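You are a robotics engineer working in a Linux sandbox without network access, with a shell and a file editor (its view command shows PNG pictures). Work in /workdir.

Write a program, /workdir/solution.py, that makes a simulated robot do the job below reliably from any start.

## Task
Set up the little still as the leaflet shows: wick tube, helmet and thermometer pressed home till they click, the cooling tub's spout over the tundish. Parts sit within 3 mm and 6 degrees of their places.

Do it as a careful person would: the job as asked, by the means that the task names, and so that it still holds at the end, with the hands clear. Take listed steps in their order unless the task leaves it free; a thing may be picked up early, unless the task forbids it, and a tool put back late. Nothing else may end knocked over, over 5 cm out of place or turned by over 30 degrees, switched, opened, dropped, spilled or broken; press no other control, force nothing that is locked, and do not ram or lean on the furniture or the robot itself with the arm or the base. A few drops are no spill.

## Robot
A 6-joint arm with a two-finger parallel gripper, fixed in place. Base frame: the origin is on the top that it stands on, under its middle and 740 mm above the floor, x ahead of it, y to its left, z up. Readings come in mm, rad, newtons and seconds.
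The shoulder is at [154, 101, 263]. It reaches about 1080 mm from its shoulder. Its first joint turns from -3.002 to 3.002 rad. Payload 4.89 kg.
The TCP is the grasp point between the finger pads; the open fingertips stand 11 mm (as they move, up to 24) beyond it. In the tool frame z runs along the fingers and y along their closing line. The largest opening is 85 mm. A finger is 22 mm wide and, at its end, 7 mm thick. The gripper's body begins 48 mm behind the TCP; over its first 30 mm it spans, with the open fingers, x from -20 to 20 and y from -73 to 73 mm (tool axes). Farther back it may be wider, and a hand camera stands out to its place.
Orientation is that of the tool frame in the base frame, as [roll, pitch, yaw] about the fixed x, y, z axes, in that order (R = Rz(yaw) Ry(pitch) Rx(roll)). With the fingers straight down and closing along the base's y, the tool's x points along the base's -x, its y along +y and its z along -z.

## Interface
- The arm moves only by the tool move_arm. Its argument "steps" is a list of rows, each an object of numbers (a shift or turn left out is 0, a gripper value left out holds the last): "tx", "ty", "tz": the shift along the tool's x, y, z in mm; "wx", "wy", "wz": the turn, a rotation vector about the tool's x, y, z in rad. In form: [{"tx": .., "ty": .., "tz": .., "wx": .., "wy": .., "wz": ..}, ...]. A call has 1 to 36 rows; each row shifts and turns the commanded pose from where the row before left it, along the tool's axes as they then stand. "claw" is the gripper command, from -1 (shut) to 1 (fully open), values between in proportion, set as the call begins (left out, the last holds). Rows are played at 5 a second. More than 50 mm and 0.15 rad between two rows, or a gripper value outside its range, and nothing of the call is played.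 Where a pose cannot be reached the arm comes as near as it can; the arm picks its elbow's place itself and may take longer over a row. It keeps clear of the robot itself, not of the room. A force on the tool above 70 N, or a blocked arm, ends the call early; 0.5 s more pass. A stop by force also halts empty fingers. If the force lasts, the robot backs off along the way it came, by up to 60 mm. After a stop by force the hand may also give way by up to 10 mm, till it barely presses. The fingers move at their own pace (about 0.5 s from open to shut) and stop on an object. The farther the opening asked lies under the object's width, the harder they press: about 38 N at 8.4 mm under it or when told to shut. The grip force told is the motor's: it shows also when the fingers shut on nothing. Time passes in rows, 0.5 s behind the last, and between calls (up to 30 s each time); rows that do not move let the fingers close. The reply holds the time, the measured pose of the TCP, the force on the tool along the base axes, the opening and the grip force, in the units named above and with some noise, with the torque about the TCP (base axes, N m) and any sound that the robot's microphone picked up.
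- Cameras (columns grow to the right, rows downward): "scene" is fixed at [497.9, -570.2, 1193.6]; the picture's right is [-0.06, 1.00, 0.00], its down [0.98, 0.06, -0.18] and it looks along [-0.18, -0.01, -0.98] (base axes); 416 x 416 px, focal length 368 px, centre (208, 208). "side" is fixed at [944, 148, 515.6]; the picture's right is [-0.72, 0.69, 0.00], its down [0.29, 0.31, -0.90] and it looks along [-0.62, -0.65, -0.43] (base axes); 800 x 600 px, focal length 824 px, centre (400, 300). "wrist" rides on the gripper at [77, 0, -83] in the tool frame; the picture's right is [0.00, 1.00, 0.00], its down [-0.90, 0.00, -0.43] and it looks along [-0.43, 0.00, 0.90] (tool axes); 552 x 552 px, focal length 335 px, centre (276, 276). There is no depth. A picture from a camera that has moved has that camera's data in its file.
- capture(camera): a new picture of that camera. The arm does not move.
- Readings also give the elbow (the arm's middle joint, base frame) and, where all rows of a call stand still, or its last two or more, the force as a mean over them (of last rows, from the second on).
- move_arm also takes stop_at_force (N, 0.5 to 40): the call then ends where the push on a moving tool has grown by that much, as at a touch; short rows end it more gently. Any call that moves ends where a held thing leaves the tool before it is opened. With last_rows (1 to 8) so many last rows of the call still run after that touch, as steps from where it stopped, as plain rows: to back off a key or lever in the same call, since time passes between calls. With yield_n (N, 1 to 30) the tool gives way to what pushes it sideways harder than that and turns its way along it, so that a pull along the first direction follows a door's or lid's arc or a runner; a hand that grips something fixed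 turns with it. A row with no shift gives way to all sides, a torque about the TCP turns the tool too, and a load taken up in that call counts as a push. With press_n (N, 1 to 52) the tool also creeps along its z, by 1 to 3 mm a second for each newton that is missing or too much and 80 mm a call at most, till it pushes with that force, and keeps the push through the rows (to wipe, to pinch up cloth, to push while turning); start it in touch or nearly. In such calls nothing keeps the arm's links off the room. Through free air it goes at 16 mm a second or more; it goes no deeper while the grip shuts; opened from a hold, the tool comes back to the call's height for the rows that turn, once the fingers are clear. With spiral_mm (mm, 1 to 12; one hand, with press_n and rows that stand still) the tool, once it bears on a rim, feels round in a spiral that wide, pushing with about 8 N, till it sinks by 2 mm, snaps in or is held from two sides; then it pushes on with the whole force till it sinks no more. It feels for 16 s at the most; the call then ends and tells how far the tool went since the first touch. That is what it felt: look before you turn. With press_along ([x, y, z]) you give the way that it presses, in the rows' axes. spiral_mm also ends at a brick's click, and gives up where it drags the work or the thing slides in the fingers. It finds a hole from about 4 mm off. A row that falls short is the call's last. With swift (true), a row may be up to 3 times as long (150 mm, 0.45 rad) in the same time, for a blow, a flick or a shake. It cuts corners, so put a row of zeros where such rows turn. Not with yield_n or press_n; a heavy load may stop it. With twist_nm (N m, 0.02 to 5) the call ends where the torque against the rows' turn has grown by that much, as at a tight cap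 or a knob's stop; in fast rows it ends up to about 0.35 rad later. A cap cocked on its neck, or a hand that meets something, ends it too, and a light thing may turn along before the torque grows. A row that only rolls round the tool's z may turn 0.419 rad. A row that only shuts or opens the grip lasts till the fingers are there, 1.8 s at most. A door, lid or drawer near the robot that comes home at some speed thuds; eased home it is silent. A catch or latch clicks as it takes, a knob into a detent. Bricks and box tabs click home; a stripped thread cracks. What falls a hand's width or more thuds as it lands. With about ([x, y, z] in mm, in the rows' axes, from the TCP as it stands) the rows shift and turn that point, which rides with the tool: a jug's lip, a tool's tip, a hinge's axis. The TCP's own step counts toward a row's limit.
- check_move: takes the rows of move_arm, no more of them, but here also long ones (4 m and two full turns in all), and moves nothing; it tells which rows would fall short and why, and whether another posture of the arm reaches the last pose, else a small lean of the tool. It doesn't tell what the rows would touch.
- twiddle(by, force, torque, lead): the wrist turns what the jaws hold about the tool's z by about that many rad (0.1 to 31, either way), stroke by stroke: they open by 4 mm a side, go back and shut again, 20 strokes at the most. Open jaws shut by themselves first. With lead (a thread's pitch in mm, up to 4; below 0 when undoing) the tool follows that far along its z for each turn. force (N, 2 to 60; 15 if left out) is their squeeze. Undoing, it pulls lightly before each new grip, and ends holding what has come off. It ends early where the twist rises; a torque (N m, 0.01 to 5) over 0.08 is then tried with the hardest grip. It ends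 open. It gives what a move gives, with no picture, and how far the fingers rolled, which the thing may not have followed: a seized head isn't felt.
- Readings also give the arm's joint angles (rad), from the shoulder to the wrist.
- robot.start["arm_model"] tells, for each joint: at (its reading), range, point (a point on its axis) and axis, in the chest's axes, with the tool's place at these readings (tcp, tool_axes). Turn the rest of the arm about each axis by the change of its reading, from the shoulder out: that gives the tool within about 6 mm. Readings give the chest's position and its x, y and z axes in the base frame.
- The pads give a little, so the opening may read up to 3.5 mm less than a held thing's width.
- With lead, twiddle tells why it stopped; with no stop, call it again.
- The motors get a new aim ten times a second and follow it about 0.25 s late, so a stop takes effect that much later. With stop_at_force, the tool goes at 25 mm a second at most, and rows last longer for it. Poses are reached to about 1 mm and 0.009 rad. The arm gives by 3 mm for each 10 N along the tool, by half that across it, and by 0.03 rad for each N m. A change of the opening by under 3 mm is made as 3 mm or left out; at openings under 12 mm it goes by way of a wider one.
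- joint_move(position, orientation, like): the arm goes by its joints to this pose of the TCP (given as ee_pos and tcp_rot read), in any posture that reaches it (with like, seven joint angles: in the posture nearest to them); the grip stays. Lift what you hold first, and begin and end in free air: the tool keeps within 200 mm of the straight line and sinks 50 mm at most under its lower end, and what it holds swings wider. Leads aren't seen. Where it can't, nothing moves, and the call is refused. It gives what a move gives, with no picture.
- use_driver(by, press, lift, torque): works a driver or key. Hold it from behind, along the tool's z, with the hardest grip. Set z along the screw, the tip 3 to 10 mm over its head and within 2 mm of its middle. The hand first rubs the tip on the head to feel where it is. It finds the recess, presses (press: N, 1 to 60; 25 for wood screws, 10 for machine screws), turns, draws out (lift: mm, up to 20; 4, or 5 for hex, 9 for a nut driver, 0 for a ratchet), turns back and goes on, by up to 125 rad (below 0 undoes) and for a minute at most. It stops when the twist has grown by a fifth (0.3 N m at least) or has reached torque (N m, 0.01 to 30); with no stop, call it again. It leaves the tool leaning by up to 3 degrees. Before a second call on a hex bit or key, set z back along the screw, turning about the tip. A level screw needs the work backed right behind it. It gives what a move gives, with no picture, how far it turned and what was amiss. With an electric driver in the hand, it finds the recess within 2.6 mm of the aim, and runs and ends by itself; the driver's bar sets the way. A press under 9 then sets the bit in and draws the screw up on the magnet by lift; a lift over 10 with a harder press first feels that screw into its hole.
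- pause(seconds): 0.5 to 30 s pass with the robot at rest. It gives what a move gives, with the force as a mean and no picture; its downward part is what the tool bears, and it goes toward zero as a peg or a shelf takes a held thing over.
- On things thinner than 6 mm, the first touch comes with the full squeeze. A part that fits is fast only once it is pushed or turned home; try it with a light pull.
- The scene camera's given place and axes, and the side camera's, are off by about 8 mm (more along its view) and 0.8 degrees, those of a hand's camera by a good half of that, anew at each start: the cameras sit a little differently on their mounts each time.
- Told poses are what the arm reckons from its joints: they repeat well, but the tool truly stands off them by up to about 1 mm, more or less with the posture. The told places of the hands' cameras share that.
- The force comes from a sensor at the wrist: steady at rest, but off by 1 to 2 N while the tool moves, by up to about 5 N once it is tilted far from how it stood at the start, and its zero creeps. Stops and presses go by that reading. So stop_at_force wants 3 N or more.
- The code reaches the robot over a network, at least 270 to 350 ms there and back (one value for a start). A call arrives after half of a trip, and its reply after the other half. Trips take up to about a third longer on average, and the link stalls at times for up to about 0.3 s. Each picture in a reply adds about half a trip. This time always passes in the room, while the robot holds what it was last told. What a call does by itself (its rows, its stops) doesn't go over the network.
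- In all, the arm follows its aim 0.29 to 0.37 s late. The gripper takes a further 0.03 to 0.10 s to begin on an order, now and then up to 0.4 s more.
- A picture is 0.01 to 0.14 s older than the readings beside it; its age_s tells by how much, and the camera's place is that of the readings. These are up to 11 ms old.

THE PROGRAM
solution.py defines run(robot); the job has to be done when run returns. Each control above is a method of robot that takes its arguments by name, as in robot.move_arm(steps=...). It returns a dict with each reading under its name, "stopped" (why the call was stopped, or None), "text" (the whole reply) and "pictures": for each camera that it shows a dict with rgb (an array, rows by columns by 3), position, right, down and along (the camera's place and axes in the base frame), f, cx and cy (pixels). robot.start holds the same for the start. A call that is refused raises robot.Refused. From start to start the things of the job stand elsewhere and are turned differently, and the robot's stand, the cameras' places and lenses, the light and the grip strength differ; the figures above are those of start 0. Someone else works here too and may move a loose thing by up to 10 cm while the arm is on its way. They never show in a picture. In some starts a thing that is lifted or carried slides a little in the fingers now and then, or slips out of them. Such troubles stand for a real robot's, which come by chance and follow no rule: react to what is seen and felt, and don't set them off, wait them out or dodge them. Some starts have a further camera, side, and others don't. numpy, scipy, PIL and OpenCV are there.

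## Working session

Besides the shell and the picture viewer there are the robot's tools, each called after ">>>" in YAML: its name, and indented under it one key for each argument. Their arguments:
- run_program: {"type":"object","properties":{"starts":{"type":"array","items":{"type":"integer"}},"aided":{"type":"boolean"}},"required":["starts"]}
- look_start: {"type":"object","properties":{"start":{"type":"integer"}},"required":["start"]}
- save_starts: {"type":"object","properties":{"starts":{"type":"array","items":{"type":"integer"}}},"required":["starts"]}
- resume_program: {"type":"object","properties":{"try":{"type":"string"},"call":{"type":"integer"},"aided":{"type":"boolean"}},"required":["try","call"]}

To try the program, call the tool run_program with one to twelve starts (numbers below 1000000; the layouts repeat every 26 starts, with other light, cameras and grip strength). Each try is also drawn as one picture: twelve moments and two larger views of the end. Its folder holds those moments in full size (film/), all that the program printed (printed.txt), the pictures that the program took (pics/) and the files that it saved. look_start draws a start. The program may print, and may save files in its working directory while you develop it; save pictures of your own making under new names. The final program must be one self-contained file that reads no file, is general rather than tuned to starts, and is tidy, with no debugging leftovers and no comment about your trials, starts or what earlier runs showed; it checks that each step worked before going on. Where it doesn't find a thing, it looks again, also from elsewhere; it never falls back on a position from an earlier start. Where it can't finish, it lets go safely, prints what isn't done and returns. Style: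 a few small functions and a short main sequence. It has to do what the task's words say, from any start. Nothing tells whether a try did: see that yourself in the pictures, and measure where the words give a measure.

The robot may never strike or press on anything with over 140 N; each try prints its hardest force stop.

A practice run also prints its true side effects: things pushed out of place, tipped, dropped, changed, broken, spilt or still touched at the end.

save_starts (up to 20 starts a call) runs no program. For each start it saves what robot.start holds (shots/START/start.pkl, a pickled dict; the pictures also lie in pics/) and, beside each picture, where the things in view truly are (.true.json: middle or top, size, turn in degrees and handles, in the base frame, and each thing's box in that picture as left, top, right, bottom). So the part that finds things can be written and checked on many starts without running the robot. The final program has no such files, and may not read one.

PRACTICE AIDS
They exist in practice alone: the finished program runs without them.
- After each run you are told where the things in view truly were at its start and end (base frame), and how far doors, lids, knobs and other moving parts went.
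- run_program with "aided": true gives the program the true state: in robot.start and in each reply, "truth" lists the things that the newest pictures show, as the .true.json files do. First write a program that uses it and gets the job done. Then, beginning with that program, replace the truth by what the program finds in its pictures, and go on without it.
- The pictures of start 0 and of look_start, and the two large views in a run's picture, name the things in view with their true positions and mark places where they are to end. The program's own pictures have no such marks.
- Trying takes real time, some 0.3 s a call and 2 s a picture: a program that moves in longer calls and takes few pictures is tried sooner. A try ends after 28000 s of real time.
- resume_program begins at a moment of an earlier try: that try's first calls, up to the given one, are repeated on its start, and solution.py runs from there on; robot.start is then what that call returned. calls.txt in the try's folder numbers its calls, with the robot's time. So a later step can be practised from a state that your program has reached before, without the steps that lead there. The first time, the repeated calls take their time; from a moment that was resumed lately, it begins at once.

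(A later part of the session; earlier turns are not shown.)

```bash
cd /workdir && cat src/a_head.py src/b_model.py src/c_parts.py
```

```text
"""Sets up the little still in the leaflet's order.

Every part has a surface model. The wrist camera, calibrated on the base board, fits these
models to edges and colours; grasps and paths are chosen clear of everything that was found.
Lengths are in mm, angles in rad, and poses are 4 x 4 matrices in the robot's base frame.
"""
import copy
import heapq
import itertools
from contextlib import suppress
from dataclasses import dataclass, replace
from functools import lru_cache, partial

import cv2
import numpy as np
from scipy import ndimage
from scipy.optimize import linear_sum_assignment
from scipy.spatial import ConvexHull
from scipy.spatial.transform import Rotation

UP = np.array([0.0, 0.0, 1.0])


class Trouble(Exception):
    """A step did not work out."""


# ---------------------------------------------------------------- poses

def frame(at=(0, 0, 0), turn=(0, 0, 0)):
    """The pose at a point, turned by a rotation vector."""
    pose = np.eye(4)
    pose[:3, :3] = cv2.Rodrigues(np.array(turn, float))[0]
    pose[:3, 3] = at
    return pose


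def spin(angle):
    return frame(turn=(0, 0, angle))


def pitch(angle):
    return frame(turn=(0, angle, 0))


def raised(pose, height):
    return frame((0, 0, height)) @ pose


def backed(tool, distance):
    return tool @ frame((0, 0, -distance))


def apply(pose, points):
    return np.asarray(points) @ pose[:3, :3].T + pose[:3, 3]


def inverse(pose):
    return np.linalg.inv(pose)


def unit(vectors):
    return vectors / (np.linalg.norm(vectors, axis=-1, keepdims=True) + 1e-12)


def turn_between(a, b):
    """The rotation vector from pose a to pose b, in a's axes."""
    return cv2.Rodrigues(a[:3, :3].T @ b[:3, :3])[0].ravel()


def apart(a, b):
    """The distance and the angle between two poses."""
    return np.linalg.norm(a[:3, 3] - b[:3, 3]), np.linalg.norm(turn_between(a, b))


def tilt_of(pose):
    return np.arccos(np.clip(pose[2, 2], -1, 1))


def heading(vector):
    return np.arctan2(vector[1], vector[0])


def wrap(angle, period=2 * np.pi):
    return (angle + period / 2) % period - period / 2


def spread(weights, count):
    """Indices of `count` samples, evenly spread by weight."""
    total = np.cumsum(weights)
    return np.searchsorted(total, (np.arange(count) + 0.5) / count * total[-1])


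# ---------------------------------------------------------------- surface models

WOOD, BROWN, COPPER, BRASS, PALE, GREEN, BLUE, DARK = range(8)


def resample(path, step):
    """Points along a polyline, its corners kept, and the leg that each gap belongs to."""
    path = np.array(path, float)
    counts = np.ceil(np.linalg.norm(np.diff(path, axis=0), axis=1) / step).astype(int)
    points = [np.linspace(a, b, n, endpoint=False) for a, b, n in zip(path, path[1:], counts)]
    return np.vstack(points + [path[-1:]]), np.repeat(np.arange(len(counts)), counts)


def lathe(profile, paint, at=(0, 0, 0), step=0.8):
    """A (radius, height) profile turned round z; `paint` is one colour, or one for each leg."""
    points, legs = resample(profile, step)
    angle = np.linspace(0, 2 * np.pi, max(24, int(2 * np.pi * points[:, 0].max() / step)) + 1)
    radius, height = points[:, :1], points[:, 1:]
    grid = np.dstack([radius * np.cos(angle), radius * np.sin(angle), height + 0 * angle])
    return grid + at, np.broadcast_to(paint, len(profile) - 1)[legs]


def tube(path, radius, paint, across=(0, 1, 0)):
    """A round tube along a path that never runs in the direction `across`."""
    points, _ = resample(path, 0.8)
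    along = unit(np.gradient(points, axis=0))
    u = unit(np.cross(along, across))
    angle = np.linspace(0, 2 * np.pi, 25)[:, None]
    ring = u[:, None] * np.cos(angle) + np.cross(along, u)[:, None] * np.sin(angle)
    return points[:, None] + radius * ring, np.full(len(points) - 1, paint)


def slab(length, width, height, paint, pose=np.eye(4), bevel=0.1, step=2.0):
    """A box that stands on the xy plane of `pose`."""
    half = np.array([length, width]) / 2
    outline, _ = resample(np.array([(1, 1), (-1, 1), (-1, -1), (1, -1), (1, 1)]) * half, step)
    middle = half.min() - 0.1
    rows, _ = resample([(middle, 0), (0, 0), (0, height - bevel), (bevel, height), (middle, height)], step)
    grid = np.array([np.c_[outline * (1 - inset / half), np.full(len(outline), z)] for inset, z in rows])
    return apply(pose, grid), np.full(len(rows) - 1, paint)


def facets(grid, paint):
    """The faces of a closed grid, and its edges with the normals on either side."""
    cross = np.cross(grid[:-1, 1:] - grid[1:, :-1], grid[1:, 1:] - grid[:-1, :-1])
    normal = unit(cross)
    paint = np.broadcast_to(paint[:, None], normal.shape[:2])
    centre = (grid[:-1, 1:] + grid[1:, :-1] + grid[1:, 1:] + grid[:-1, :-1]) / 4
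    faces = np.dstack([centre, normal, np.linalg.norm(cross, axis=2) / 2, paint])
    rings = np.dstack([grid[1:-1, :-1], grid[1:-1, 1:], normal[:-1], normal[1:], paint[:-1] != paint[1:]])
    ribs = np.dstack([grid[:-1, :-1], grid[1:, :-1], normal, np.roll(normal, 1, axis=1), 0 * paint])
    edges = np.vstack([rings.reshape(-1, 13), ribs.reshape(-1, 13)])
    marked = (np.sum(edges[:, 6:9] * edges[:, 9:12], axis=1) < 1 - 1e-6) | (edges[:, 12] > 0)
    return faces.reshape(-1, 8), edges[marked].astype(np.float32)


class Shape:
    """A rigid surface: tells its distance, its outline and colours as seen from a point, and what it hides."""

    def __init__(self, *pieces):
        faces, edges = (np.vstack(group) for group in zip(*(facets(*piece) for piece in pieces)))
        self.read_faces(faces)
        self.read_edges(edges)
        self.lugs = self.portion(lambda points: self.distance(apply(spin(2.6), points)) > 1.5)
        self.round = not len(self.lugs.faces)

    def read_faces(self, faces):
        points = faces[:, :3]
        self.middle, self.half = (points.max(0) + points.min(0)) / 2, np.ptp(points, axis=0) / 2
        self.centroid = np.average(points, axis=0, weights=faces[:, 6])
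        self.reach = np.linalg.norm(points - self.middle, axis=1).max()
        self.hull = points[ConvexHull(points).vertices]
        self.spacing = 2 + self.reach / 30
        spaced = np.unique((points // self.spacing) @ (1e6, 1e3, 1), return_index=True)[1]
        self.cloud, self.cloud_paints = points[spaced], faces[spaced, 7].astype(int)
        shuffled = faces[np.random.default_rng(0).permutation(len(faces))]
        paints = shuffled[:, 7].astype(int)
        self.faces = shuffled[spread(shuffled[:, 6] / np.sqrt(np.bincount(paints, shuffled[:, 6])[paints]), 400)]
        self.grain = max(1.0, self.reach / 75)
        self.low = points.min(0) - 8 * self.grain
        cells = np.rint((points - self.low) / self.grain).astype(int)
        self.solid = np.zeros(cells.max(0) + 9, bool)
        self.solid[tuple(cells.T)] = True
        self.field = ndimage.distance_transform_edt(~self.solid, self.grain).astype(np.float32)

    def read_edges(self, edges):
        self.at = (edges[:, :3] + edges[:, 3:6]) / 2
        self.run = edges[:, 3:6] - edges[:, :3]
        self.sides = np.stack([edges[:, 6:9], edges[:, 9:12]])
        self.planes = np.sum(self.sides * self.at, axis=2)
        self.crease = (np.sum(self.sides[0] * self.sides[1], axis=1) < 0.85) | (edges[:, 12] > 0)

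    def portion(self, wanted):
        """The same solid, with only the outline and the faces at the wanted points."""
        part, keep = copy.copy(self), wanted(self.at)
        part.at, part.run, part.crease = self.at[keep], self.run[keep], self.crease[keep]
        part.sides, part.planes = self.sides[:, keep], self.planes[:, keep]
        part.faces = self.faces[wanted(self.faces[:, :3])]
        return part

    def distance(self, points):
        """How far points lie from the surface. This and the next methods work in the shape's own frame."""
        cells = (points - self.low) / self.grain
        inside = np.clip(cells, 0, np.subtract(self.solid.shape, 1))
        beyond = np.linalg.norm(cells - inside, axis=1) * self.grain
        return np.hypot(ndimage.map_coordinates(self.field, inside.T, order=1), beyond)

    def hides(self, points, eye):
        """Which points lie behind the surface."""
        rays = eye - points + 1e-6
        walls = (self.middle + np.outer((-1, 1), self.half + self.grain)[:, None] - points) / rays
        first, last = walls.min(axis=0).max(axis=1, initial=0), walls.max(axis=0).min(axis=1, initial=1)
        hidden = first < last
        if hidden.any():
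            starts = (points + first[:, None] * rays - self.low)[hidden] / self.grain + 0.5
            runs = ((last - first)[:, None] * rays)[hidden] / self.grain
            shares = np.linspace(0, 1, int(np.abs(runs).max() / 0.6) + 2, dtype=np.float32)[1:, None, None]
            cells = (starts.T.astype(np.float32) + shares * runs.T.astype(np.float32)).astype(np.int32)
            hidden[hidden] = self.solid[cells[:, 0], cells[:, 1], cells[:, 2]].any(axis=0)
        return hidden

    def outline(self, eye, count):
        """Points and directions along the rims and limbs that show."""
        front = self.sides @ eye.astype(np.float32) > self.planes
        drawn = np.flatnonzero((front[0] != front[1]) | (self.crease & front[0]))
        drawn = drawn[spread(np.linalg.norm(self.run[drawn], axis=1), count)] if len(drawn) else drawn
        lifted = self.at[drawn] + 1.5 * self.grain * unit(self.sides[0, drawn] + self.sides[1, drawn])
        drawn = drawn[~self.hides(lifted, eye)]
        return self.at[drawn], unit(self.run[drawn])

    def patches(self, eye, up, count):
        """Points and paints on the faces that show, but for pale walls: they mirror the table."""
        faces = self.faces[:count]
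        facing = np.sum(faces[:, 3:6] * unit(eye - faces[:, :3]), axis=1)
        faces = faces[(facing > 0.3) & ((faces[:, 7] != PALE) | (faces[:, 3:6] @ up > 0.3))]
        faces = faces[~self.hides(faces[:, :3] + 1.5 * self.grain * faces[:, 3:6], eye)]
        return faces[:, :3], faces[:, 7].astype(int)


# ---------------------------------------------------------------- the still's parts

ROUND = 24
BURNER_RING, PEDESTAL, FLASK_RING = (-72.5, 12.8, 0), (87.5, 12.8, 0), (87.5, -47.2, 0)


def ring(inner, outer, low, high, paint, at=(0, 0, 0), chamfer=1.0):
    profile = [(outer, low), (outer, high), (inner + chamfer, high), (inner, high - chamfer), (inner, low)]
    return lathe(profile, paint, at)


def threefold(radius):
    return [(radius * np.cos(a), radius * np.sin(a), 0) for a in np.radians((90, 210, 330))]


def board_shape():
    screws = [lathe([(4.1, 16), (4.1, 17.7), (0, 17.7)], PALE, (x, y, 0)) for x in (-125.6, 125.6) for y in (-65.5, 65.5)]
    sockets = [ring(3.8, 7.9, 16, 25, BRASS, np.add(at, BURNER_RING)) for at in threefold(46)]
    pedestal = lathe([(20.8, 16), (12.7, 28), (12.7, 88.4), (33.6, 88.4), (33.6, 99), (31.1, 99), (29.6, 97.5),
                      (29.6, 92.3), (0, 92.3)], [BROWN] * 2 + [BRASS] * 6, PEDESTAL)
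    return Shape(slab(274.5, 153.6, 16.2, BROWN, bevel=1.2), pedestal, *screws, *sockets,
                 ring(23.1, 27, 16, 22, BRASS, BURNER_RING), ring(19.4, 23.1, 16, 22, BRASS, FLASK_RING))


def rack_shape():
    sockets = [ring(outer - 4.5, outer, 8, top, WOOD, (x, -59.8, 0))
               for x, outer, top in ((-4, 7.2, 19), (51, 8.9, 13), (101, 8.4, 19), (169, 8.2, 18.5))]
    return Shape(slab(219, 105, 8, WOOD, frame((86, -32, 0)), 0.5, 1.5), *sockets,
                 ring(5, 9.7, 8, 58, WOOD), ring(5, 9.7, 8, 27.5, WOOD, (160, 0, 0)))


def leaflet_shape():
    sheet = frame((0, -96.5, 0), (1.083, 0, 0)) @ frame((0, 151, -3))
    plan = slab(110, 66, 1, COPPER, sheet @ frame((141, -101.5, 3)), step=3)
    prop = slab(390, 256, 3, PALE, frame((0, 68, 127), (1.77, 0, 0)), step=3)
    return Shape(slab(420, 302, 3, PALE, sheet, step=3), slab(420, 193, 2, PALE, step=3), plan, prop)


def stand_shape():
    """The robot's own plate, foot and mast."""
    return Shape(slab(280, 359, 38, DARK, frame((13, -39, 66)), step=5),
                 lathe([(135, 0), (135, 66)], DARK, step=5),
                 lathe([(85, 100), (85, 340), (0, 340)], DARK, (60, 0, 0), step=5),
                 lathe([(27, 100), (27, 800), (0, 800)], DARK, (-85, -180, 0), step=5))


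def wall_shape():
    return Shape(slab(2000, 20, 700, PALE, step=12))


def burner_shape():
    return Shape(lathe([(0, 0), (21, 0), (22, 1), (22, 20), (9.6, 26.5), (9.6, 31), (5.5, 31), (4.5, 29.6),
                        (4.5, 24), (0, 24)], PALE))


def wick_shape():
    return Shape(lathe([(0, 0), (3, 0), (4, 1), (4, 5.4), (8, 5.4), (8, 14.8), (2.8, 14.8), (2.8, 19), (0, 19)],
                       [BRASS] * 6 + [PALE] * 2, step=0.5))


def trivet_shape():
    legs = [lathe([(0, 0), (2, 0), (3, 1), (3, 62)], DARK, at) for at in threefold(46)]
    return Shape(lathe([(37, 62), (50, 62), (50, 70), (39, 70), (37, 68), (37, 62)], DARK), *legs)


def boiler_shape():
    return Shape(lathe([(0, 0), (34, 0), (36, 2), (36, 6), (45.5, 6), (49, 16), (49, 24.4), (49.6, 25), (49, 25.6),
                        (48.5, 36), (42, 48), (28, 57), (28, 72), (24.5, 72), (23, 70.5), (23, 54), (20, 54),
                        (20, 40), (0, 20)], COPPER))


def sieve_shape():
    return Shape(lathe([(0, 0), (22, 0), (22, 3), (2.9, 3), (2.9, 20.4), (6, 20.4), (6, 31), (0, 31)], PALE))


def helmet_shape():
    return Shape(lathe([(0, 0), (21, 0), (22.4, 1.5), (22.4, 8), (25, 8), (28.5, 16), (29.6, 24), (27.5, 34),
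                        (21.8, 44.2), (10.1, 52.5), (10.1, 70), (8, 70), (5, 66.8), (5, 52), (0, 52)],
                       [COPPER] * 9 + [BRASS] * 5))


def flask_shape():
    return Shape(lathe([(0, 0), (17.8, 0), (18, 1.5), (18, 26), (9, 36.3), (9, 44), (4.8, 44), (4.8, 30), (0, 30)], GREEN))


def tundish_shape():
    return Shape(lathe([(0, 0), (2.7, 0), (3.7, 1.5), (3.7, 12.8), (15.2, 22.6), (15.2, 31.1), (13.3, 31.1),
                        (13.3, 23.5), (1.7, 12.3), (0, 12.3)], [PALE] * 5 + [BLUE] + [PALE] * 3, step=0.6))


def tub_shape():
    body = lathe([(0, 0), (28, 0), (29, 1), (29, 68), (26.9, 68), (26.9, 6), (26.3, 4.3), (25, 3.3), (23, 3), (0, 3)],
                 [PALE] * 4 + [BLUE] * 5)
    spout = tube([(29, 0, 16.2), (54.6, 0, 14.8), (58.4, 0, 13.3), (59.8, 0, 10), (59.8, 0, 5.2)], 3, BRASS)
    return Shape(body, spout, ring(3.5, 8.5, 3, 10.5, BRASS, chamfer=2.4))


def worm_shape():
    turns = np.linspace(0, 4, 49)
    helix = np.c_[18.1 * np.cos(2 * np.pi * turns), 18.1 * np.sin(2 * np.pi * turns), 13.6 + 9.9 * turns]
    collar = lathe([(0, 58), (3, 58), (3, 63.3), (10.1, 63.3), (10.1, 84), (8, 84), (5, 80.8), (5, 66), (0, 66)],
                   [COPPER] * 2 + [BRASS] * 6)
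    return Shape(collar, tube([(0, 0, 10.8), *helix, (0, 0, 58.5)], 2.8, COPPER, UP),
                 lathe([(0, 0), (2, 0), (3, 1), (3, 12), (0, 13)], COPPER))


def pipe_shape():
    head = lathe([(0, 0), (3.5, 0), (4.3, 1), (4.3, 32.5), (7.5, 32.5), (7.5, 57.5), (4, 57.5), (2.5, 55.8),
                  (2.5, 46.5), (0, 46.5)], [COPPER] * 3 + [BRASS] * 6)
    bend = [(6, 0, 38.8), (60, 0, 42.7), (150.8, 0, 22.7), (156.5, 0, 18.5), (160, 0, 10.8), (160, 0, -31.5)]
    return Shape(head, tube(bend, 4.35, COPPER))


def thermometer_shape():
    return Shape(lathe([(0, 0), (1.4, 0), (2, 0.8), (2, 11), (14, 14), (14, 24), (0, 24)], PALE, step=0.6))


@dataclass(eq=False)
class Thing:
    """Something on the table; for a part, also how it is held and where it belongs."""
    name: str
    shape: Shape
    grips: list = ()            # (pose whose y is the closing line, width, drawback)
    base: "Thing" = None        # what it is put on
    seat: tuple = (0, 0, 0)     # where its foot belongs, in the base's frame
    entry: float = 0.0          # how deep it sinks into its seat
    slack: float = 3.0          # if it first bears higher over its seat than this, it is on a rim
    fold: int = ROUND           # in how many turns about its axis it fits
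    facing: float = 0.0         # its turn on its base
    bridges_to: "Thing" = None  # what takes its other end
    clicks: bool = False
    top: float = 0.0            # the height of its flat top, if parts may lie on it
    printed: bool = False       # whether it shows pictures in every paint
    pose: np.ndarray = None
    lost_at: np.ndarray = None  # where it was last, while its pose is not known
    seated: bool = False
    tries: int = 0

    @property
    def middle(self):
        return apply(self.pose, self.shape.middle)

    @property
    def crown(self):
        """The top of its axis, in its own frame."""
        return UP * (self.shape.middle[2] + self.shape.half[2])

    @property
    def home(self):
        """The pose in which it belongs."""
        at = apply(self.base.pose, self.seat)
        toward = self.bridges_to.pose[:3, 3] - at if self.bridges_to else self.base.pose[:3, 0]
        return frame(at) @ spin(heading(toward) + self.facing)

    def lose(self):
        self.lost_at, self.pose = self.middle, None

    def likenesses(self, pose):
        """The poses that are as good as this one."""
        return np.array([pose @ spin(2 * np.pi * k / self.fold) for k in range(self.fold)])

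    def nearest(self, pose, wanted):
        """Of the poses that are as good as this one, the one nearest to the wanted one."""
        turn = heading((inverse(pose) @ wanted)[:3, 0])
        return pose @ spin(turn if self.fold == ROUND else turn - wrap(turn, 2 * np.pi / self.fold))


def waist(height, width, drawback=0.0, turn=0.0):
    """A grip across a part's axis."""
    return frame((0, 0, height), (0, 0, turn)), width, drawback


def still_parts(board):
    """The parts in the leaflet's order."""
    circle = np.radians(np.arange(0, 360, 15))
    on_ring = [(spin(turn) @ frame((0, 42.8, 66)) @ spin(flip), 14.5, 0) for turn in circle[:8] for flip in (0, np.pi)]
    on_ring += [(spin(turn) @ frame((0, 43.5, 66), (flip, 0, 0)), 8, 4) for turn in circle[2:7:2] for flip in (-np.pi / 2, np.pi / 2)]
    spout_in_sight = [waist(54, 58, 1.5 + 1.5 * np.cos(turn), turn) for turn in circle]
    on_bend = [(frame((x, 0, z), (0, slope, 0)) @ spin(flip) @ frame(turn=(roll, 0, 0)) @ pitch(np.pi / 2), 8.8, drawback)
               for x, z, slope, drawback in ((62, 42.2, 0, 0), (44, 41.5, -0.07, 0.3), (80, 38.3, 0.217, 0.5))
               for flip in (0, np.pi) for roll in circle[::6] if x != 62 or abs(np.sin(roll)) < 0.5]
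    burner = Thing("burner", burner_shape(), [waist(14, 44)], board, (*BURNER_RING[:2], 16), 6)
    wick = Thing("wick tube", wick_shape(), [waist(9.8, 16)], burner, (0, 0, 26), 5, clicks=True)
    trivet = Thing("trivet", trivet_shape(), on_ring, board, (*BURNER_RING[:2], 16), 9, fold=3)
    boiler = Thing("boiler", boiler_shape(), [waist(66, 56), waist(3, 72, 12)], trivet, (0, 0, 64), 6)
    sieve = Thing("sieve", sieve_shape(), [waist(26, 12), waist(1.5, 44, 8)], boiler, (0, 0, 54), 18)
    helmet = Thing("helmet", helmet_shape(), [waist(62, 20), waist(24, 59, 2)], boiler, (0, 0, 62), 23, 6, clicks=True)
    flask = Thing("flask", flask_shape(), [waist(19, 36)], board, (*FLASK_RING[:2], 16), 6)
    tundish = Thing("tundish", tundish_shape(), [waist(26, 30)], flask, (0, 0, 30), 14)
    tub = Thing("tub", tub_shape(), spout_in_sight, board, (*PEDESTAL[:2], 92), 7, fold=1, facing=-np.pi / 2)
    worm = Thing("worm", worm_shape(), [waist(75, 20.4), waist(33, 42, 2)], tub, (0, 0, 4), 65)
    pipe = Thing("swan neck", pipe_shape(), on_bend, helmet, (0, 0, 51.5), 18, 6, fold=1, bridges_to=worm)
    thermometer = Thing("thermometer", thermometer_shape(), [waist(19, 28)], pipe, (0, 0, 46.5), 11, 9.5, clicks=True)
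    return [burner, wick, trivet, boiler, sieve, helmet, flask, tundish, tub, worm, pipe, thermometer]
```

```bash
cd /workdir && cat src/d_view.py src/e_find.py
```

```text
# ---------------------------------------------------------------- pictures

TWISTS = np.diag([1, 1, 1, 0.03, 0.03, 0.03])
ON_TABLE = TWISTS[[0, 1, 5]]


def packed(image, kind=np.uint8):
    """A map in whole 255ths, to save memory."""
    return np.rint(255 * image).astype(kind)


def sample(image, pixels):
    """Bilinear samples of a packed map at (..., 2) pixel places; 0 outside of it."""
    places = pixels.reshape(-1, pixels.shape[-2], 2).astype(np.float32)
    values = cv2.remap(image, places, None, cv2.INTER_LINEAR)
    return values.reshape(pixels.shape[:-1] + image.shape[2:]) / np.float32(255)


# For each paint, the mean and the spread of (hue, saturation, brightness) against the table's wood.
TONES = np.array([[(0.01, 0.00, -0.1), (0.03, 0.05, 0.45)],
                  [(0.11, -0.07, -0.35), (0.03, 0.07, 0.35)],
                  [(0.36, 0.28, -0.8), (0.14, 0.17, 0.55)],
                  [(-0.06, 0.45, -0.5), (0.07, 0.22, 0.5)],
                  [(-0.04, -0.25, 0.1), (0.035, 0.07, 0.4)],
                  [(-0.55, 0.12, -0.5), (0.22, 0.10, 0.5)],
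                  [(-0.12, -0.55, -1.0), (0.13, 0.17, 0.6)],
                  [(0.00, -0.22, -1.2), (0.04, 0.11, 0.45)]], np.float32)


def tones(rgb):
    """Hue, saturation and brightness, on scales where light and colour cast only shift them."""
    red, green, blue = np.moveaxis(np.log(rgb + 8), -1, 0)
    return np.stack([red - green - 0.42 * (green - blue), green - blue, (red + green + blue) / 3], axis=-1)


def wood_colour(rgb):
    """The table's colour: of the warm colours that fill much of a picture, the yellowest."""
    pixels = rgb[::2, ::2].reshape(-1, 3).astype(np.float32)
    red, green, blue = pixels.T
    pixels = pixels[(red < 246) & (green > 60) & (green > 1.2 * blue) & (red > green)]
    hue, saturation, _ = tones(pixels).T
    alike = hue < np.percentile(hue, 40)
    for _ in range(3):
        alike = np.hypot((hue - np.median(hue[alike])) / 0.03, (saturation - np.median(saturation[alike])) / 0.07) < 1
    return np.median(pixels[alike], axis=0)


def paint_map(rgb, wood):
    """How likely each pixel shows each paint; overexposed channels are read as wood would have them."""
    glare = np.clip(1.1 * cv2.medianBlur(rgb[..., 2].copy(), 121), 225, 252)
    rgb = cv2.GaussianBlur(rgb.astype(np.float32), (0, 0), 0.8)
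    for channel in (1, 0):
        burnt = (rgb[..., channel] > 246) & (rgb[..., 2] < glare)
        rgb[burnt, channel] = np.maximum(rgb[burnt, channel], rgb[burnt, channel + 1] * wood[channel] / wood[channel + 1])
    shades = tones(rgb) - tones(wood)
    odds = np.dstack([(1 + (shades - mean) ** 2 @ width ** -2 / 8) ** -5.5 / width.prod() for mean, width in TONES])
    return odds / odds.sum(axis=-1, keepdims=True)


def lenient(paints):
    """Glints and reflections mix paints up, so whatever isn't wood counts a little for each of them."""
    return 0.8 * paints + 0.2 * paints[..., COPPER:].sum(axis=-1, keepdims=True)


def edge_field(rgb):
    """Edge strength, 0 to 1 whatever the contrast, as a vector at twice the edge's angle."""
    lab = cv2.cvtColor(rgb.astype(np.float32) / 255, cv2.COLOR_RGB2Lab)
    lab = np.dstack([cv2.GaussianBlur(lab[..., 0], (0, 0), 0.6), 1.3 * cv2.GaussianBlur(lab[..., 1:], (0, 0), 0.9)])
    gx, gy = (cv2.Scharr(lab, -1, dx, 1 - dx) / 32 for dx in (1, 0))
    field = np.dstack([(gx * gx - gy * gy).sum(2), 2 * (gx * gy).sum(2)])
    size = np.sqrt(np.hypot(field[..., 0], field[..., 1]))
    local = cv2.GaussianBlur(cv2.dilate(size, np.ones((3, 3))), (0, 0), 1.5)
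    return field / (local[..., None] ** 2 + 1.5 ** 2)


def hidden(points, eye, things):
    """Which points lie behind any of the things."""
    behind, rays = np.zeros(len(points), bool), unit(eye - points)
    for thing in things:
        away = eye - thing.middle
        if away @ away - np.max(rays @ away) ** 2 < thing.shape.reach ** 2:
            back = inverse(thing.pose)
            behind |= thing.shape.hides(apply(back, points + 2 * rays), apply(back, eye))
    return behind


class View:
    """One picture, with its camera's pose and the maps that models are matched against."""

    def __init__(self, picture, mount=None, opening=None, wood=None):
        self.rgb, self.focal = picture["rgb"], picture["f"]
        self.centre = np.array([picture["cx"], picture["cy"]]) - 0.5
        self.told = frame(picture["position"])
        self.told[:3, :3] = Rotation.from_matrix(np.transpose([picture[k] for k in ("right", "down", "along")])).as_matrix()
        self.mount = np.eye(4) if mount is None else mount
        self.wood = wood_colour(self.rgb) if wood is None else wood
        self.edges, self.paints = packed(edge_field(self.rgb), np.int16), packed(paint_map(self.rgb, self.wood))
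        self.soft_edges = cv2.GaussianBlur(3 * self.edges // 2, (0, 0), 1.0)
        self.free = packed(np.ones(self.rgb.shape[:2]))
        if opening is not None:
            self.blank_hand(opening)

    def blank_hand(self, opening):
        """Takes the gripper out of the picture."""
        for corners in hand_corners(opening, 6):
            pixels = self.pixels(apply(inverse(LENS @ self.mount), corners))
            cv2.fillConvexPoly(self.free, cv2.convexHull(np.clip(pixels, -4000, 4000).astype(np.int32)), 0)
        self.free = cv2.erode(self.free, np.ones((5, 5)))

    @property
    def pose(self):
        return self.told @ self.mount

    def pixels(self, points):
        """Where points in the camera's own frame show."""
        return self.focal * points[..., :2] / np.maximum(points[..., 2:], 1) + self.centre

    def project(self, points):
        return self.pixels(apply(inverse(self.pose), points))

    def scale(self, point):
        """Pixels to the mm at a point."""
        return self.focal / np.linalg.norm(point - self.pose[:3, 3])

    def open_to(self, points, others):
        """Which points show in this picture, past the gripper and the other things."""
        if not len(points):
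            return np.zeros(0, bool)
        return (sample(self.free, self.project(points)[None])[0] > 0.99) & ~hidden(points, self.pose[:3, 3], others)

    def outline(self, shape, pose, others, count):
        """A placed shape's outline points that show, and their normals in the picture."""
        points, runs = shape.outline(apply(inverse(pose), self.pose[:3, 3]), count)
        points, runs = apply(pose, points), runs @ pose[:3, :3].T
        seen = self.open_to(points, others)
        points, runs = points[seen], runs[seen]
        along = unit(self.project(points + 0.1 * runs) - self.project(points))
        return points, along[:, ::-1] * (1, -1)

    def patches(self, shape, pose, others, count):
        """A placed shape's surface points that show, and their paints."""
        points, paints = shape.patches(apply(inverse(pose), self.pose[:3, 3]), pose[2, :3], count)
        points = apply(pose, points)
        seen = self.open_to(points, others)
        return points[seen], paints[seen]

    def unexplained(self, known):
        """The paint map without the paints that known things account for."""
        paints = self.paints * (self.free[..., None] > 0) / np.float32(255)
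        for thing in known:
            pixels = np.rint(self.project(apply(thing.pose, thing.shape.cloud))).astype(int)
            inside = np.all((pixels >= 0) & (pixels < self.free.shape[::-1]), axis=1)
            marks = np.zeros(paints.shape, np.uint8)
            marks[(*pixels[inside].T[::-1], slice(None) if thing.printed else thing.shape.cloud_paints[inside])] = 1
            size = 3 + 2 * int(0.8 * thing.shape.spacing * self.scale(thing.middle))
            paints[cv2.dilate(marks, np.ones((size, size))) > 0] = 0
        return paints


def edge_match(field, pixels, normals):
    """How well the edges at these pixels run across the normals, -1 to 1."""
    doubled = np.c_[normals[:, 0] ** 2 - normals[:, 1] ** 2, 2 * normals[:, 0] * normals[:, 1]]
    return np.sum(sample(field, pixels) * doubled, axis=-1)


def edge_targets(view, points, normals, span):
    """For each outline point, the best edge within `span` pixels across it, and its strength."""
    offsets = np.linspace(-1.5, 1.5, 25) * span
    pixels = view.project(points)
    match = edge_match(view.edges, pixels + offsets[:, None, None] * normals, normals)
    peaks = (match[1:-1] >= match[:-2]) & (match[1:-1] >= match[2:])
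    merit = peaks * match[1:-1] * np.exp(-0.5 * (offsets[1:-1, None] / span) ** 2)
    best, each = merit.argmax(0), np.arange(len(points))
    before, top, after = (match[best + k, each] for k in range(3))
    shift = np.clip(0.5 * (after - before) / (2 * top - before - after + 1e-6), -0.5, 0.5)
    offset = offsets[best + 1] + shift * (offsets[1] - offsets[0])
    return pixels + offset[:, None] * normals, np.clip(merit.max(0), 0, 0.7)


def edge_pairs(shape, pose, views, others, count, span):
    """For each view that shows a shape: (view, outline points, normals, edges found, their strengths)."""
    outlines = [(view, *view.outline(shape, pose, others, count)) for view in views]
    return [(*outline, *edge_targets(*outline, span)) for outline in outlines if len(outline[1]) > 8]


def robust_step(misses, weights, softness, hold, gone):
    """The parameters that minimise `misses(parameters)`, outliers weighted down.

    `hold` pulls each parameter back to where it was before it had moved by `gone`.
    """
    step = np.zeros(len(gone))
    base = misses(step)
    slope = np.transpose([(misses(0.01 * row) - base) / 0.01 for row in np.eye(len(step))])
    for _ in range(4):
        pull = slope.T * weights / (1 + ((base + slope @ step) / softness) ** 2)
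        step = -np.linalg.solve(pull @ slope + np.diag(0.3 + hold + 0 * step), pull @ base + hold * gone)
    return step


def nudged(pose, twist, about):
    """A pose shifted by twist[:3] and turned by twist[3:] (base axes) about a point."""
    return frame(about + twist[:3], twist[3:]) @ frame(-about) @ pose


def fit(shape, pose, views, freedoms, others=(), spans=(4, 3, 2, 1.5, 1, 1), count=300, hold=0.0):
    """Moves a shape onto the pictures' edges; `freedoms` are the twists that it may follow."""
    gone = np.zeros(len(freedoms))
    for span in spans:
        about, pairs = apply(pose, shape.middle), edge_pairs(shape, pose, views, others, count, span)
        if not pairs:
            break

        def misses(step):
            move = nudged(np.eye(4), step @ freedoms, about)
            return np.concatenate([np.sum((view.project(apply(move, points)) - targets) * normals, axis=1)
                                   for view, points, normals, targets, _ in pairs])

        step = robust_step(misses, np.concatenate([pair[4] for pair in pairs]), span / 2, np.asarray(hold), gone)
        pose, gone = nudged(pose, step @ freedoms, about), gone + step
    return pose


def calibrate(shape, pose, views, spans, others=()):
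    """Fits a shape's place on the table together with the camera mount that the views share."""
    mount = views[0].mount
    for span in spans:
        about, pairs = apply(pose, shape.middle), edge_pairs(shape, pose, views, others, 900, span)

        def moved(step):
            return nudged(np.eye(4), step[:3] @ ON_TABLE, about), mount @ frame(step[3:6], step[6:] / 300)

        def misses(step):
            move, seat = moved(step)
            return np.concatenate([np.sum((view.pixels(apply(inverse(view.told @ seat) @ move, points)) - targets) * normals, axis=1)
                                   for view, points, normals, targets, _ in pairs])

        move, mount = moved(robust_step(misses, np.concatenate([pair[4] for pair in pairs]), span / 2, 0, np.zeros(9)))
        pose = move @ pose
        for view in views:
            view.mount = mount
    return pose, mount


# ---------------------------------------------------------------- finding things

def grid(half_length, half_width, step):
    """Points on the xy plane, in rows and columns."""
    xs, ys = (step * np.arange(-(half // step), half // step + 1) for half in (half_length, half_width))
    return np.dstack([*np.meshgrid(xs, ys), np.zeros((len(ys), len(xs)))])


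def floor_under(points, supports):
    """The height of the table, the rack or the board at these points."""
    height = np.zeros(points.shape[:-1])
    for support in supports:
        local = apply(inverse(support.pose), points) - support.shape.middle
        height[np.all(np.abs(local[..., :2]) < support.shape.half[:2], axis=-1)] = support.top
    return height


def sag(shape, down, cone):
    """Of the directions round `down`, the one that brings a lying shape's weight lowest, and by how much."""
    downs = unit(down + cone * np.vstack([np.zeros(3), np.random.default_rng(0).uniform(-1, 1, (400, 3))]))
    heights = np.max((shape.hull - shape.centroid) @ downs.T, axis=0)
    return downs[heights.argmin()], heights[0] - heights.min()


def grounded(shape, down):
    """The pose of a shape on the xy plane, its middle over the origin, with this direction of its own pointing down."""
    pose = pitch(np.arccos(-down[2])) @ spin(-heading(down) * (down[2] > -1))
    return frame(-apply(pose, shape.middle) * (1, 1, 0) - UP * apply(pose, shape.hull)[:, 2].min()) @ pose


@lru_cache
def rests(shape):
    """The ways in which a shape can lie on a level top, or very nearly; the upright one first."""
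    found, tilts = [-UP], np.radians(np.arange(12, 193, 2))
    for roll in np.radians(np.arange(0, 1 if shape.round else 360, 30)):
        downs = apply(spin(roll), np.c_[np.sin(tilts), 0 * tilts, -np.cos(tilts)])
        heights = np.max((shape.hull - shape.centroid) @ downs.T, axis=0) + 0.1 * shape.reach * tilts
        for down in downs[3:-3][(heights == ndimage.minimum_filter1d(heights, 7))[3:-3]]:
            down = sag(shape, down, 0.04)[0]
            if sag(shape, down, 0.13)[1] < 1.4 and np.max(np.dot(found, down)) < 0.995:
                found.append(down)
    return [grounded(shape, down) for down in found]


def headings(shape, rest):
    """The turns about the vertical that are worth telling apart."""
    if shape.round and abs(rest[2, 2]) > 0.99:
        return [0.0]
    return np.radians(np.arange(0, 360, 6 if shape.reach > 80 or (shape.reach > 50 and rest[2, 2] == 1) else 15))


@lru_cache(None)
def marks(shape, up):
    """Some points, with their paints, that show from above or aslant when this axis of the shape is up."""
    aside = unit(np.cross(up, (1, 2, 3)))
    eyes = [1e4 * apply(frame(turn=np.multiply(up, turn)), up + 0.7 * aside) for turn in np.arange(4) * np.pi / 2]
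    points, paints = (np.concatenate(group) for group in zip(*(shape.patches(eye, up, 200) for eye in eyes)))
    chosen = spread(np.ones(len(points)), 48)
    return points[chosen], paints[chosen]


class Clues:
    """How much of each paint the pictures agree on, in level slices over a patch of the table."""

    def __init__(self, views, patch, half_sizes, step, known):
        self.patch, self.step, self.views = patch, step, views
        self.ground = apply(patch, grid(*half_sizes, step))
        self.ground[..., 2] = floor_under(self.ground, [thing for thing in known if thing.top])
        self.maps = [np.dstack([packed(lenient(view.unexplained(known))), view.free]) for view in views]
        self.slices = {}

    def level(self, number):
        if number not in self.slices:
            points = self.ground + UP * number * 2 * self.step
            total = sum(sample(paints, view.project(points)) for view, paints in zip(self.views, self.maps))
            self.slices[number] = np.moveaxis(packed(total[..., :-1] / (total[..., -1:] + 0.5)), -1, 0).copy()
        return self.slices[number]

    def support(self, shape, rest):
        """For every spot, how well the paints there suit a shape that lies this way."""
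        points, paints = marks(shape, tuple(rest[2, :3].round(3)))
        cells = np.rint(apply(rest, points) / self.step / (1, 1, 2)).astype(int)
        rows, columns = self.ground.shape[:2]
        rim = np.abs(cells).max()
        total = np.zeros((rows + 2 * rim, columns + 2 * rim), np.int16)
        for (x, y, z), paint in zip(cells, paints):
            total[rim - y:rim - y + rows, rim - x:rim - x + columns] += self.level(z)[paint]
        total = total[rim:rim + rows, rim:rim + columns] / np.float32(255 * len(cells))
        return packed(np.maximum(total - 0.6 * cv2.blur(total, (3 * rim, 3 * rim)), 0))

    def guesses(self, shape, ways, spots, each=24):
        """For the likeliest spots, the likeliest poses there."""
        ways = [spin(turn) @ way for way in ways for turn in headings(shape, way)]
        maps = np.empty((len(ways), *self.ground.shape[:2]), np.uint8)
        for plane, way in zip(maps, ways):
            plane[:] = self.support(shape, way)
        best, near = maps.max(axis=0), int(shape.reach / self.step / 2) + 1
        least = max(8, best.max() / (spots + 1))
        for _ in range(spots):
            row, column = np.unravel_index(best.argmax(), best.shape)
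            if best[row, column] < least:
                return
            window = np.s_[max(row - near, 0):row + near + 1, max(column - near, 0):column + near + 1]
            local = maps[(slice(None), *window)].reshape(len(ways), -1)
            places = self.ground[window].reshape(-1, 3)[local.argmax(axis=1)]
            yield [frame(places[k] - self.patch[:3, 3]) @ self.patch @ ways[k] for k in np.argsort(local.max(axis=1))[::-1][:each]]
            best[max(row - 2 * near, 0):row + 2 * near + 1, max(column - 2 * near, 0):column + 2 * near + 1] = 0


def agreement(shape, pose, views, others, shifts=np.zeros((1, 3))):
    """How well edges and paints bear a pose out, 0 to 1, for each of the shifts."""
    edges, paints = [np.zeros((len(shifts), 12))], [np.zeros((len(shifts), 4))]
    for view in views:
        points, normals = view.outline(shape, pose, others, 120)
        if len(points):
            edges.append(edge_match(view.soft_edges, view.project(points + shifts[:, None]), normals))
        points, expected = view.patches(shape, pose, others, 100)
        if len(points):
            shown = lenient(sample(view.paints, view.project(points + shifts[:, None])))
            paints.append(shown[:, np.arange(len(points)), expected])
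    return np.hstack(edges).mean(axis=1) * (0.3 + 0.7 * np.sqrt(np.hstack(paints).mean(axis=1)))


def best_views(views, point, count=5):
    """The nearest of the views that show a point."""
    return sorted((view for view in views if view.open_to(point[None], [])[0]), key=lambda view: -view.scale(point))[:count]


def turned(shape, pose, views, others):
    """The pose turned about the shape's own axis, if its spout, legs or coil agree clearly better so."""
    if shape.round:
        return pose
    poses = [pose @ spin(turn) for turn in np.radians(np.arange(0, 360, 4))]
    scores = np.array([agreement(shape.lugs, pose, views, others)[0] for pose in poses])
    return poses[scores.argmax()] if scores.max() > scores[0] + 0.08 else pose


def combed(shape, views, patch, half_sizes, turns):
    """(agreement, pose) of the best of all upright poses on a patch."""
    shifts = grid(30, 30, 5).reshape(-1, 3) @ patch[:3, :3].T
    poses = [patch @ frame(at) @ spin(turn) for at in grid(*half_sizes, 60).reshape(-1, 3) for turn in turns]
    scores = np.array([agreement(shape, pose, views, [], shifts) for pose in poses])
    poses = [fit(shape, frame(shifts[scores[k].argmax()]) @ poses[k], views, ON_TABLE) for k in np.argsort(-scores.max(axis=1))[:8]]
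    return max(((agreement(shape, pose, views, [])[0], pose) for pose in poses), key=lambda sighting: sighting[0])


def sightings(shape, clues, known, ways, spots):
    """(agreement, pose) for the places where a shape may lie in one of these ways, the best first."""
    shifts = grid(3 * clues.step, 3 * clues.step, clues.step / 2).reshape(-1, 3)
    found = []
    for poses in clues.guesses(shape, ways, spots):
        views = best_views(clues.views, apply(poses[0], shape.middle))
        scores = np.array([agreement(shape, pose, views, known, shifts) for pose in poses])
        for k in np.argsort(-scores.max(axis=1))[:3]:
            pose = fit(shape, frame(shifts[scores[k].argmax()]) @ poses[k], views, ON_TABLE, known, (4, 3, 2, 1), 200)
            found.append((agreement(shape, pose, views, known)[0] * (1 if pose[2, 2] > 0.99 else 0.88), pose))
    return sorted(found, key=lambda sighting: -sighting[0])


def all_sightings(parts, clues, known, spots):
    """For each part its upright sightings, and tipped ones too unless an upright one is beyond doubt."""
    hunches = {}
    for part in parts:
        found = sightings(part.shape, clues, known, rests(part.shape)[:1], spots)
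        if not found or found[0][0] < (0.7 if part.shape.round else 0.5):
            found += sightings(part.shape, clues, known, rests(part.shape)[1:], spots)
        hunches[part] = sorted(found, key=lambda sighting: -sighting[0])
    return hunches


def refined(shape, pose, views, others):
    """A closer fit; a tipped thing may also lean and roll, given pictures from two sides."""
    pose = turned(shape, pose, views, others)
    if tilt_of(pose) > 0.1 and len(views) > 1:
        return fit(shape, pose, views, TWISTS, others, count=500, hold=(3, 3, 20, 10, 10, 3))
    return fit(shape, pose, views, ON_TABLE, others, count=500, hold=3)


def jogged(shape, pose, views, others, vigour=1.0):
    """The best of many fits from jogged poses: a thing may lean on another, and a coil fits in many false ways."""
    def merit(trial):
        return agreement(shape, trial, views, others)[0] + 0.02 * min(apply(trial, shape.hull)[:, 2].min() + 1, 0)

    chance, best = np.random.default_rng(0), merit(pose) + 0.05
    for size in np.linspace(vigour, 0.3, int(80 * vigour)):
        twist = size * chance.normal(size=6) * np.repeat((2, 5 / shape.reach), 3)
        trial = nudged(pose @ spin(chance.choice((0, 2)) * chance.normal()), twist, apply(pose, shape.middle))
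        trial = fit(shape, trial, views, TWISTS, others, (4, 3, 2, 1.5, 1), 250, (3, 3, 10, 1, 1, 1))
        score = merit(trial)
        if score > best:
            pose, best = trial, score
    return pose


def collides(shape, pose, things):
    points = apply(pose, shape.cloud)
    return any(np.mean(thing.shape.distance(apply(inverse(thing.pose), points)) < 2.5) > 0.12 for thing in things if not thing.top)


def share_out(hunches):
    """Pairs parts with places so that their sightings agree best on the whole; gives (part, agreement, pose)."""
    places, table = [], {}
    for row, (part, found) in enumerate(hunches.items()):
        for score, pose in found:
            middle = apply(pose, part.shape.middle)[:2]
            column = next((k for k, place in enumerate(places) if np.linalg.norm(place - middle) < 15), len(places))
            places[column:column + 1] = places[column:column + 1] or [middle]
            table.setdefault((row, column), (part, score, pose))
    gains = np.zeros((len(hunches), len(places)))
    for cell, (_, score, _) in table.items():
        gains[cell] = max(score, 0) ** 4
    return [table[cell] for cell in zip(*linear_sum_assignment(gains, maximize=True)) if cell in table]


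def identify(parts, views, patch, half_sizes, known, need, spots):
    """Gives a pose to those missing parts that show well enough on a patch; tells where the others may be."""
    missing = [part for part in parts if part.pose is None]
    if not missing:
        return []
    hunches = all_sightings(missing, Clues(views, patch, half_sizes, 3, known), known, spots)
    for part, score, pose in sorted(share_out(hunches), key=lambda share: -share[0].shape.reach):
        if score > need / 2:
            near = best_views(views, apply(pose, part.shape.middle))
            plain = refined(part.shape, pose, near, known)
            pose = jogged(part.shape, plain, near, known) if score < 0.5 and len(near) > 1 else plain
            score = max(agreement(part.shape, plain, near, known)[0], agreement(part.shape, pose, near, known)[0] - 0.09)
            if score > need and not collides(part.shape, pose, known):
                part.pose, known = pose, known + [part]
    left = [(score, part, pose) for part in missing if part.pose is None for score, pose in hunches[part]]
    return [apply(pose, part.shape.middle) for _, part, pose in sorted(left, key=lambda hunch: -hunch[0])
            if not collides(part.shape, pose, known)]
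```

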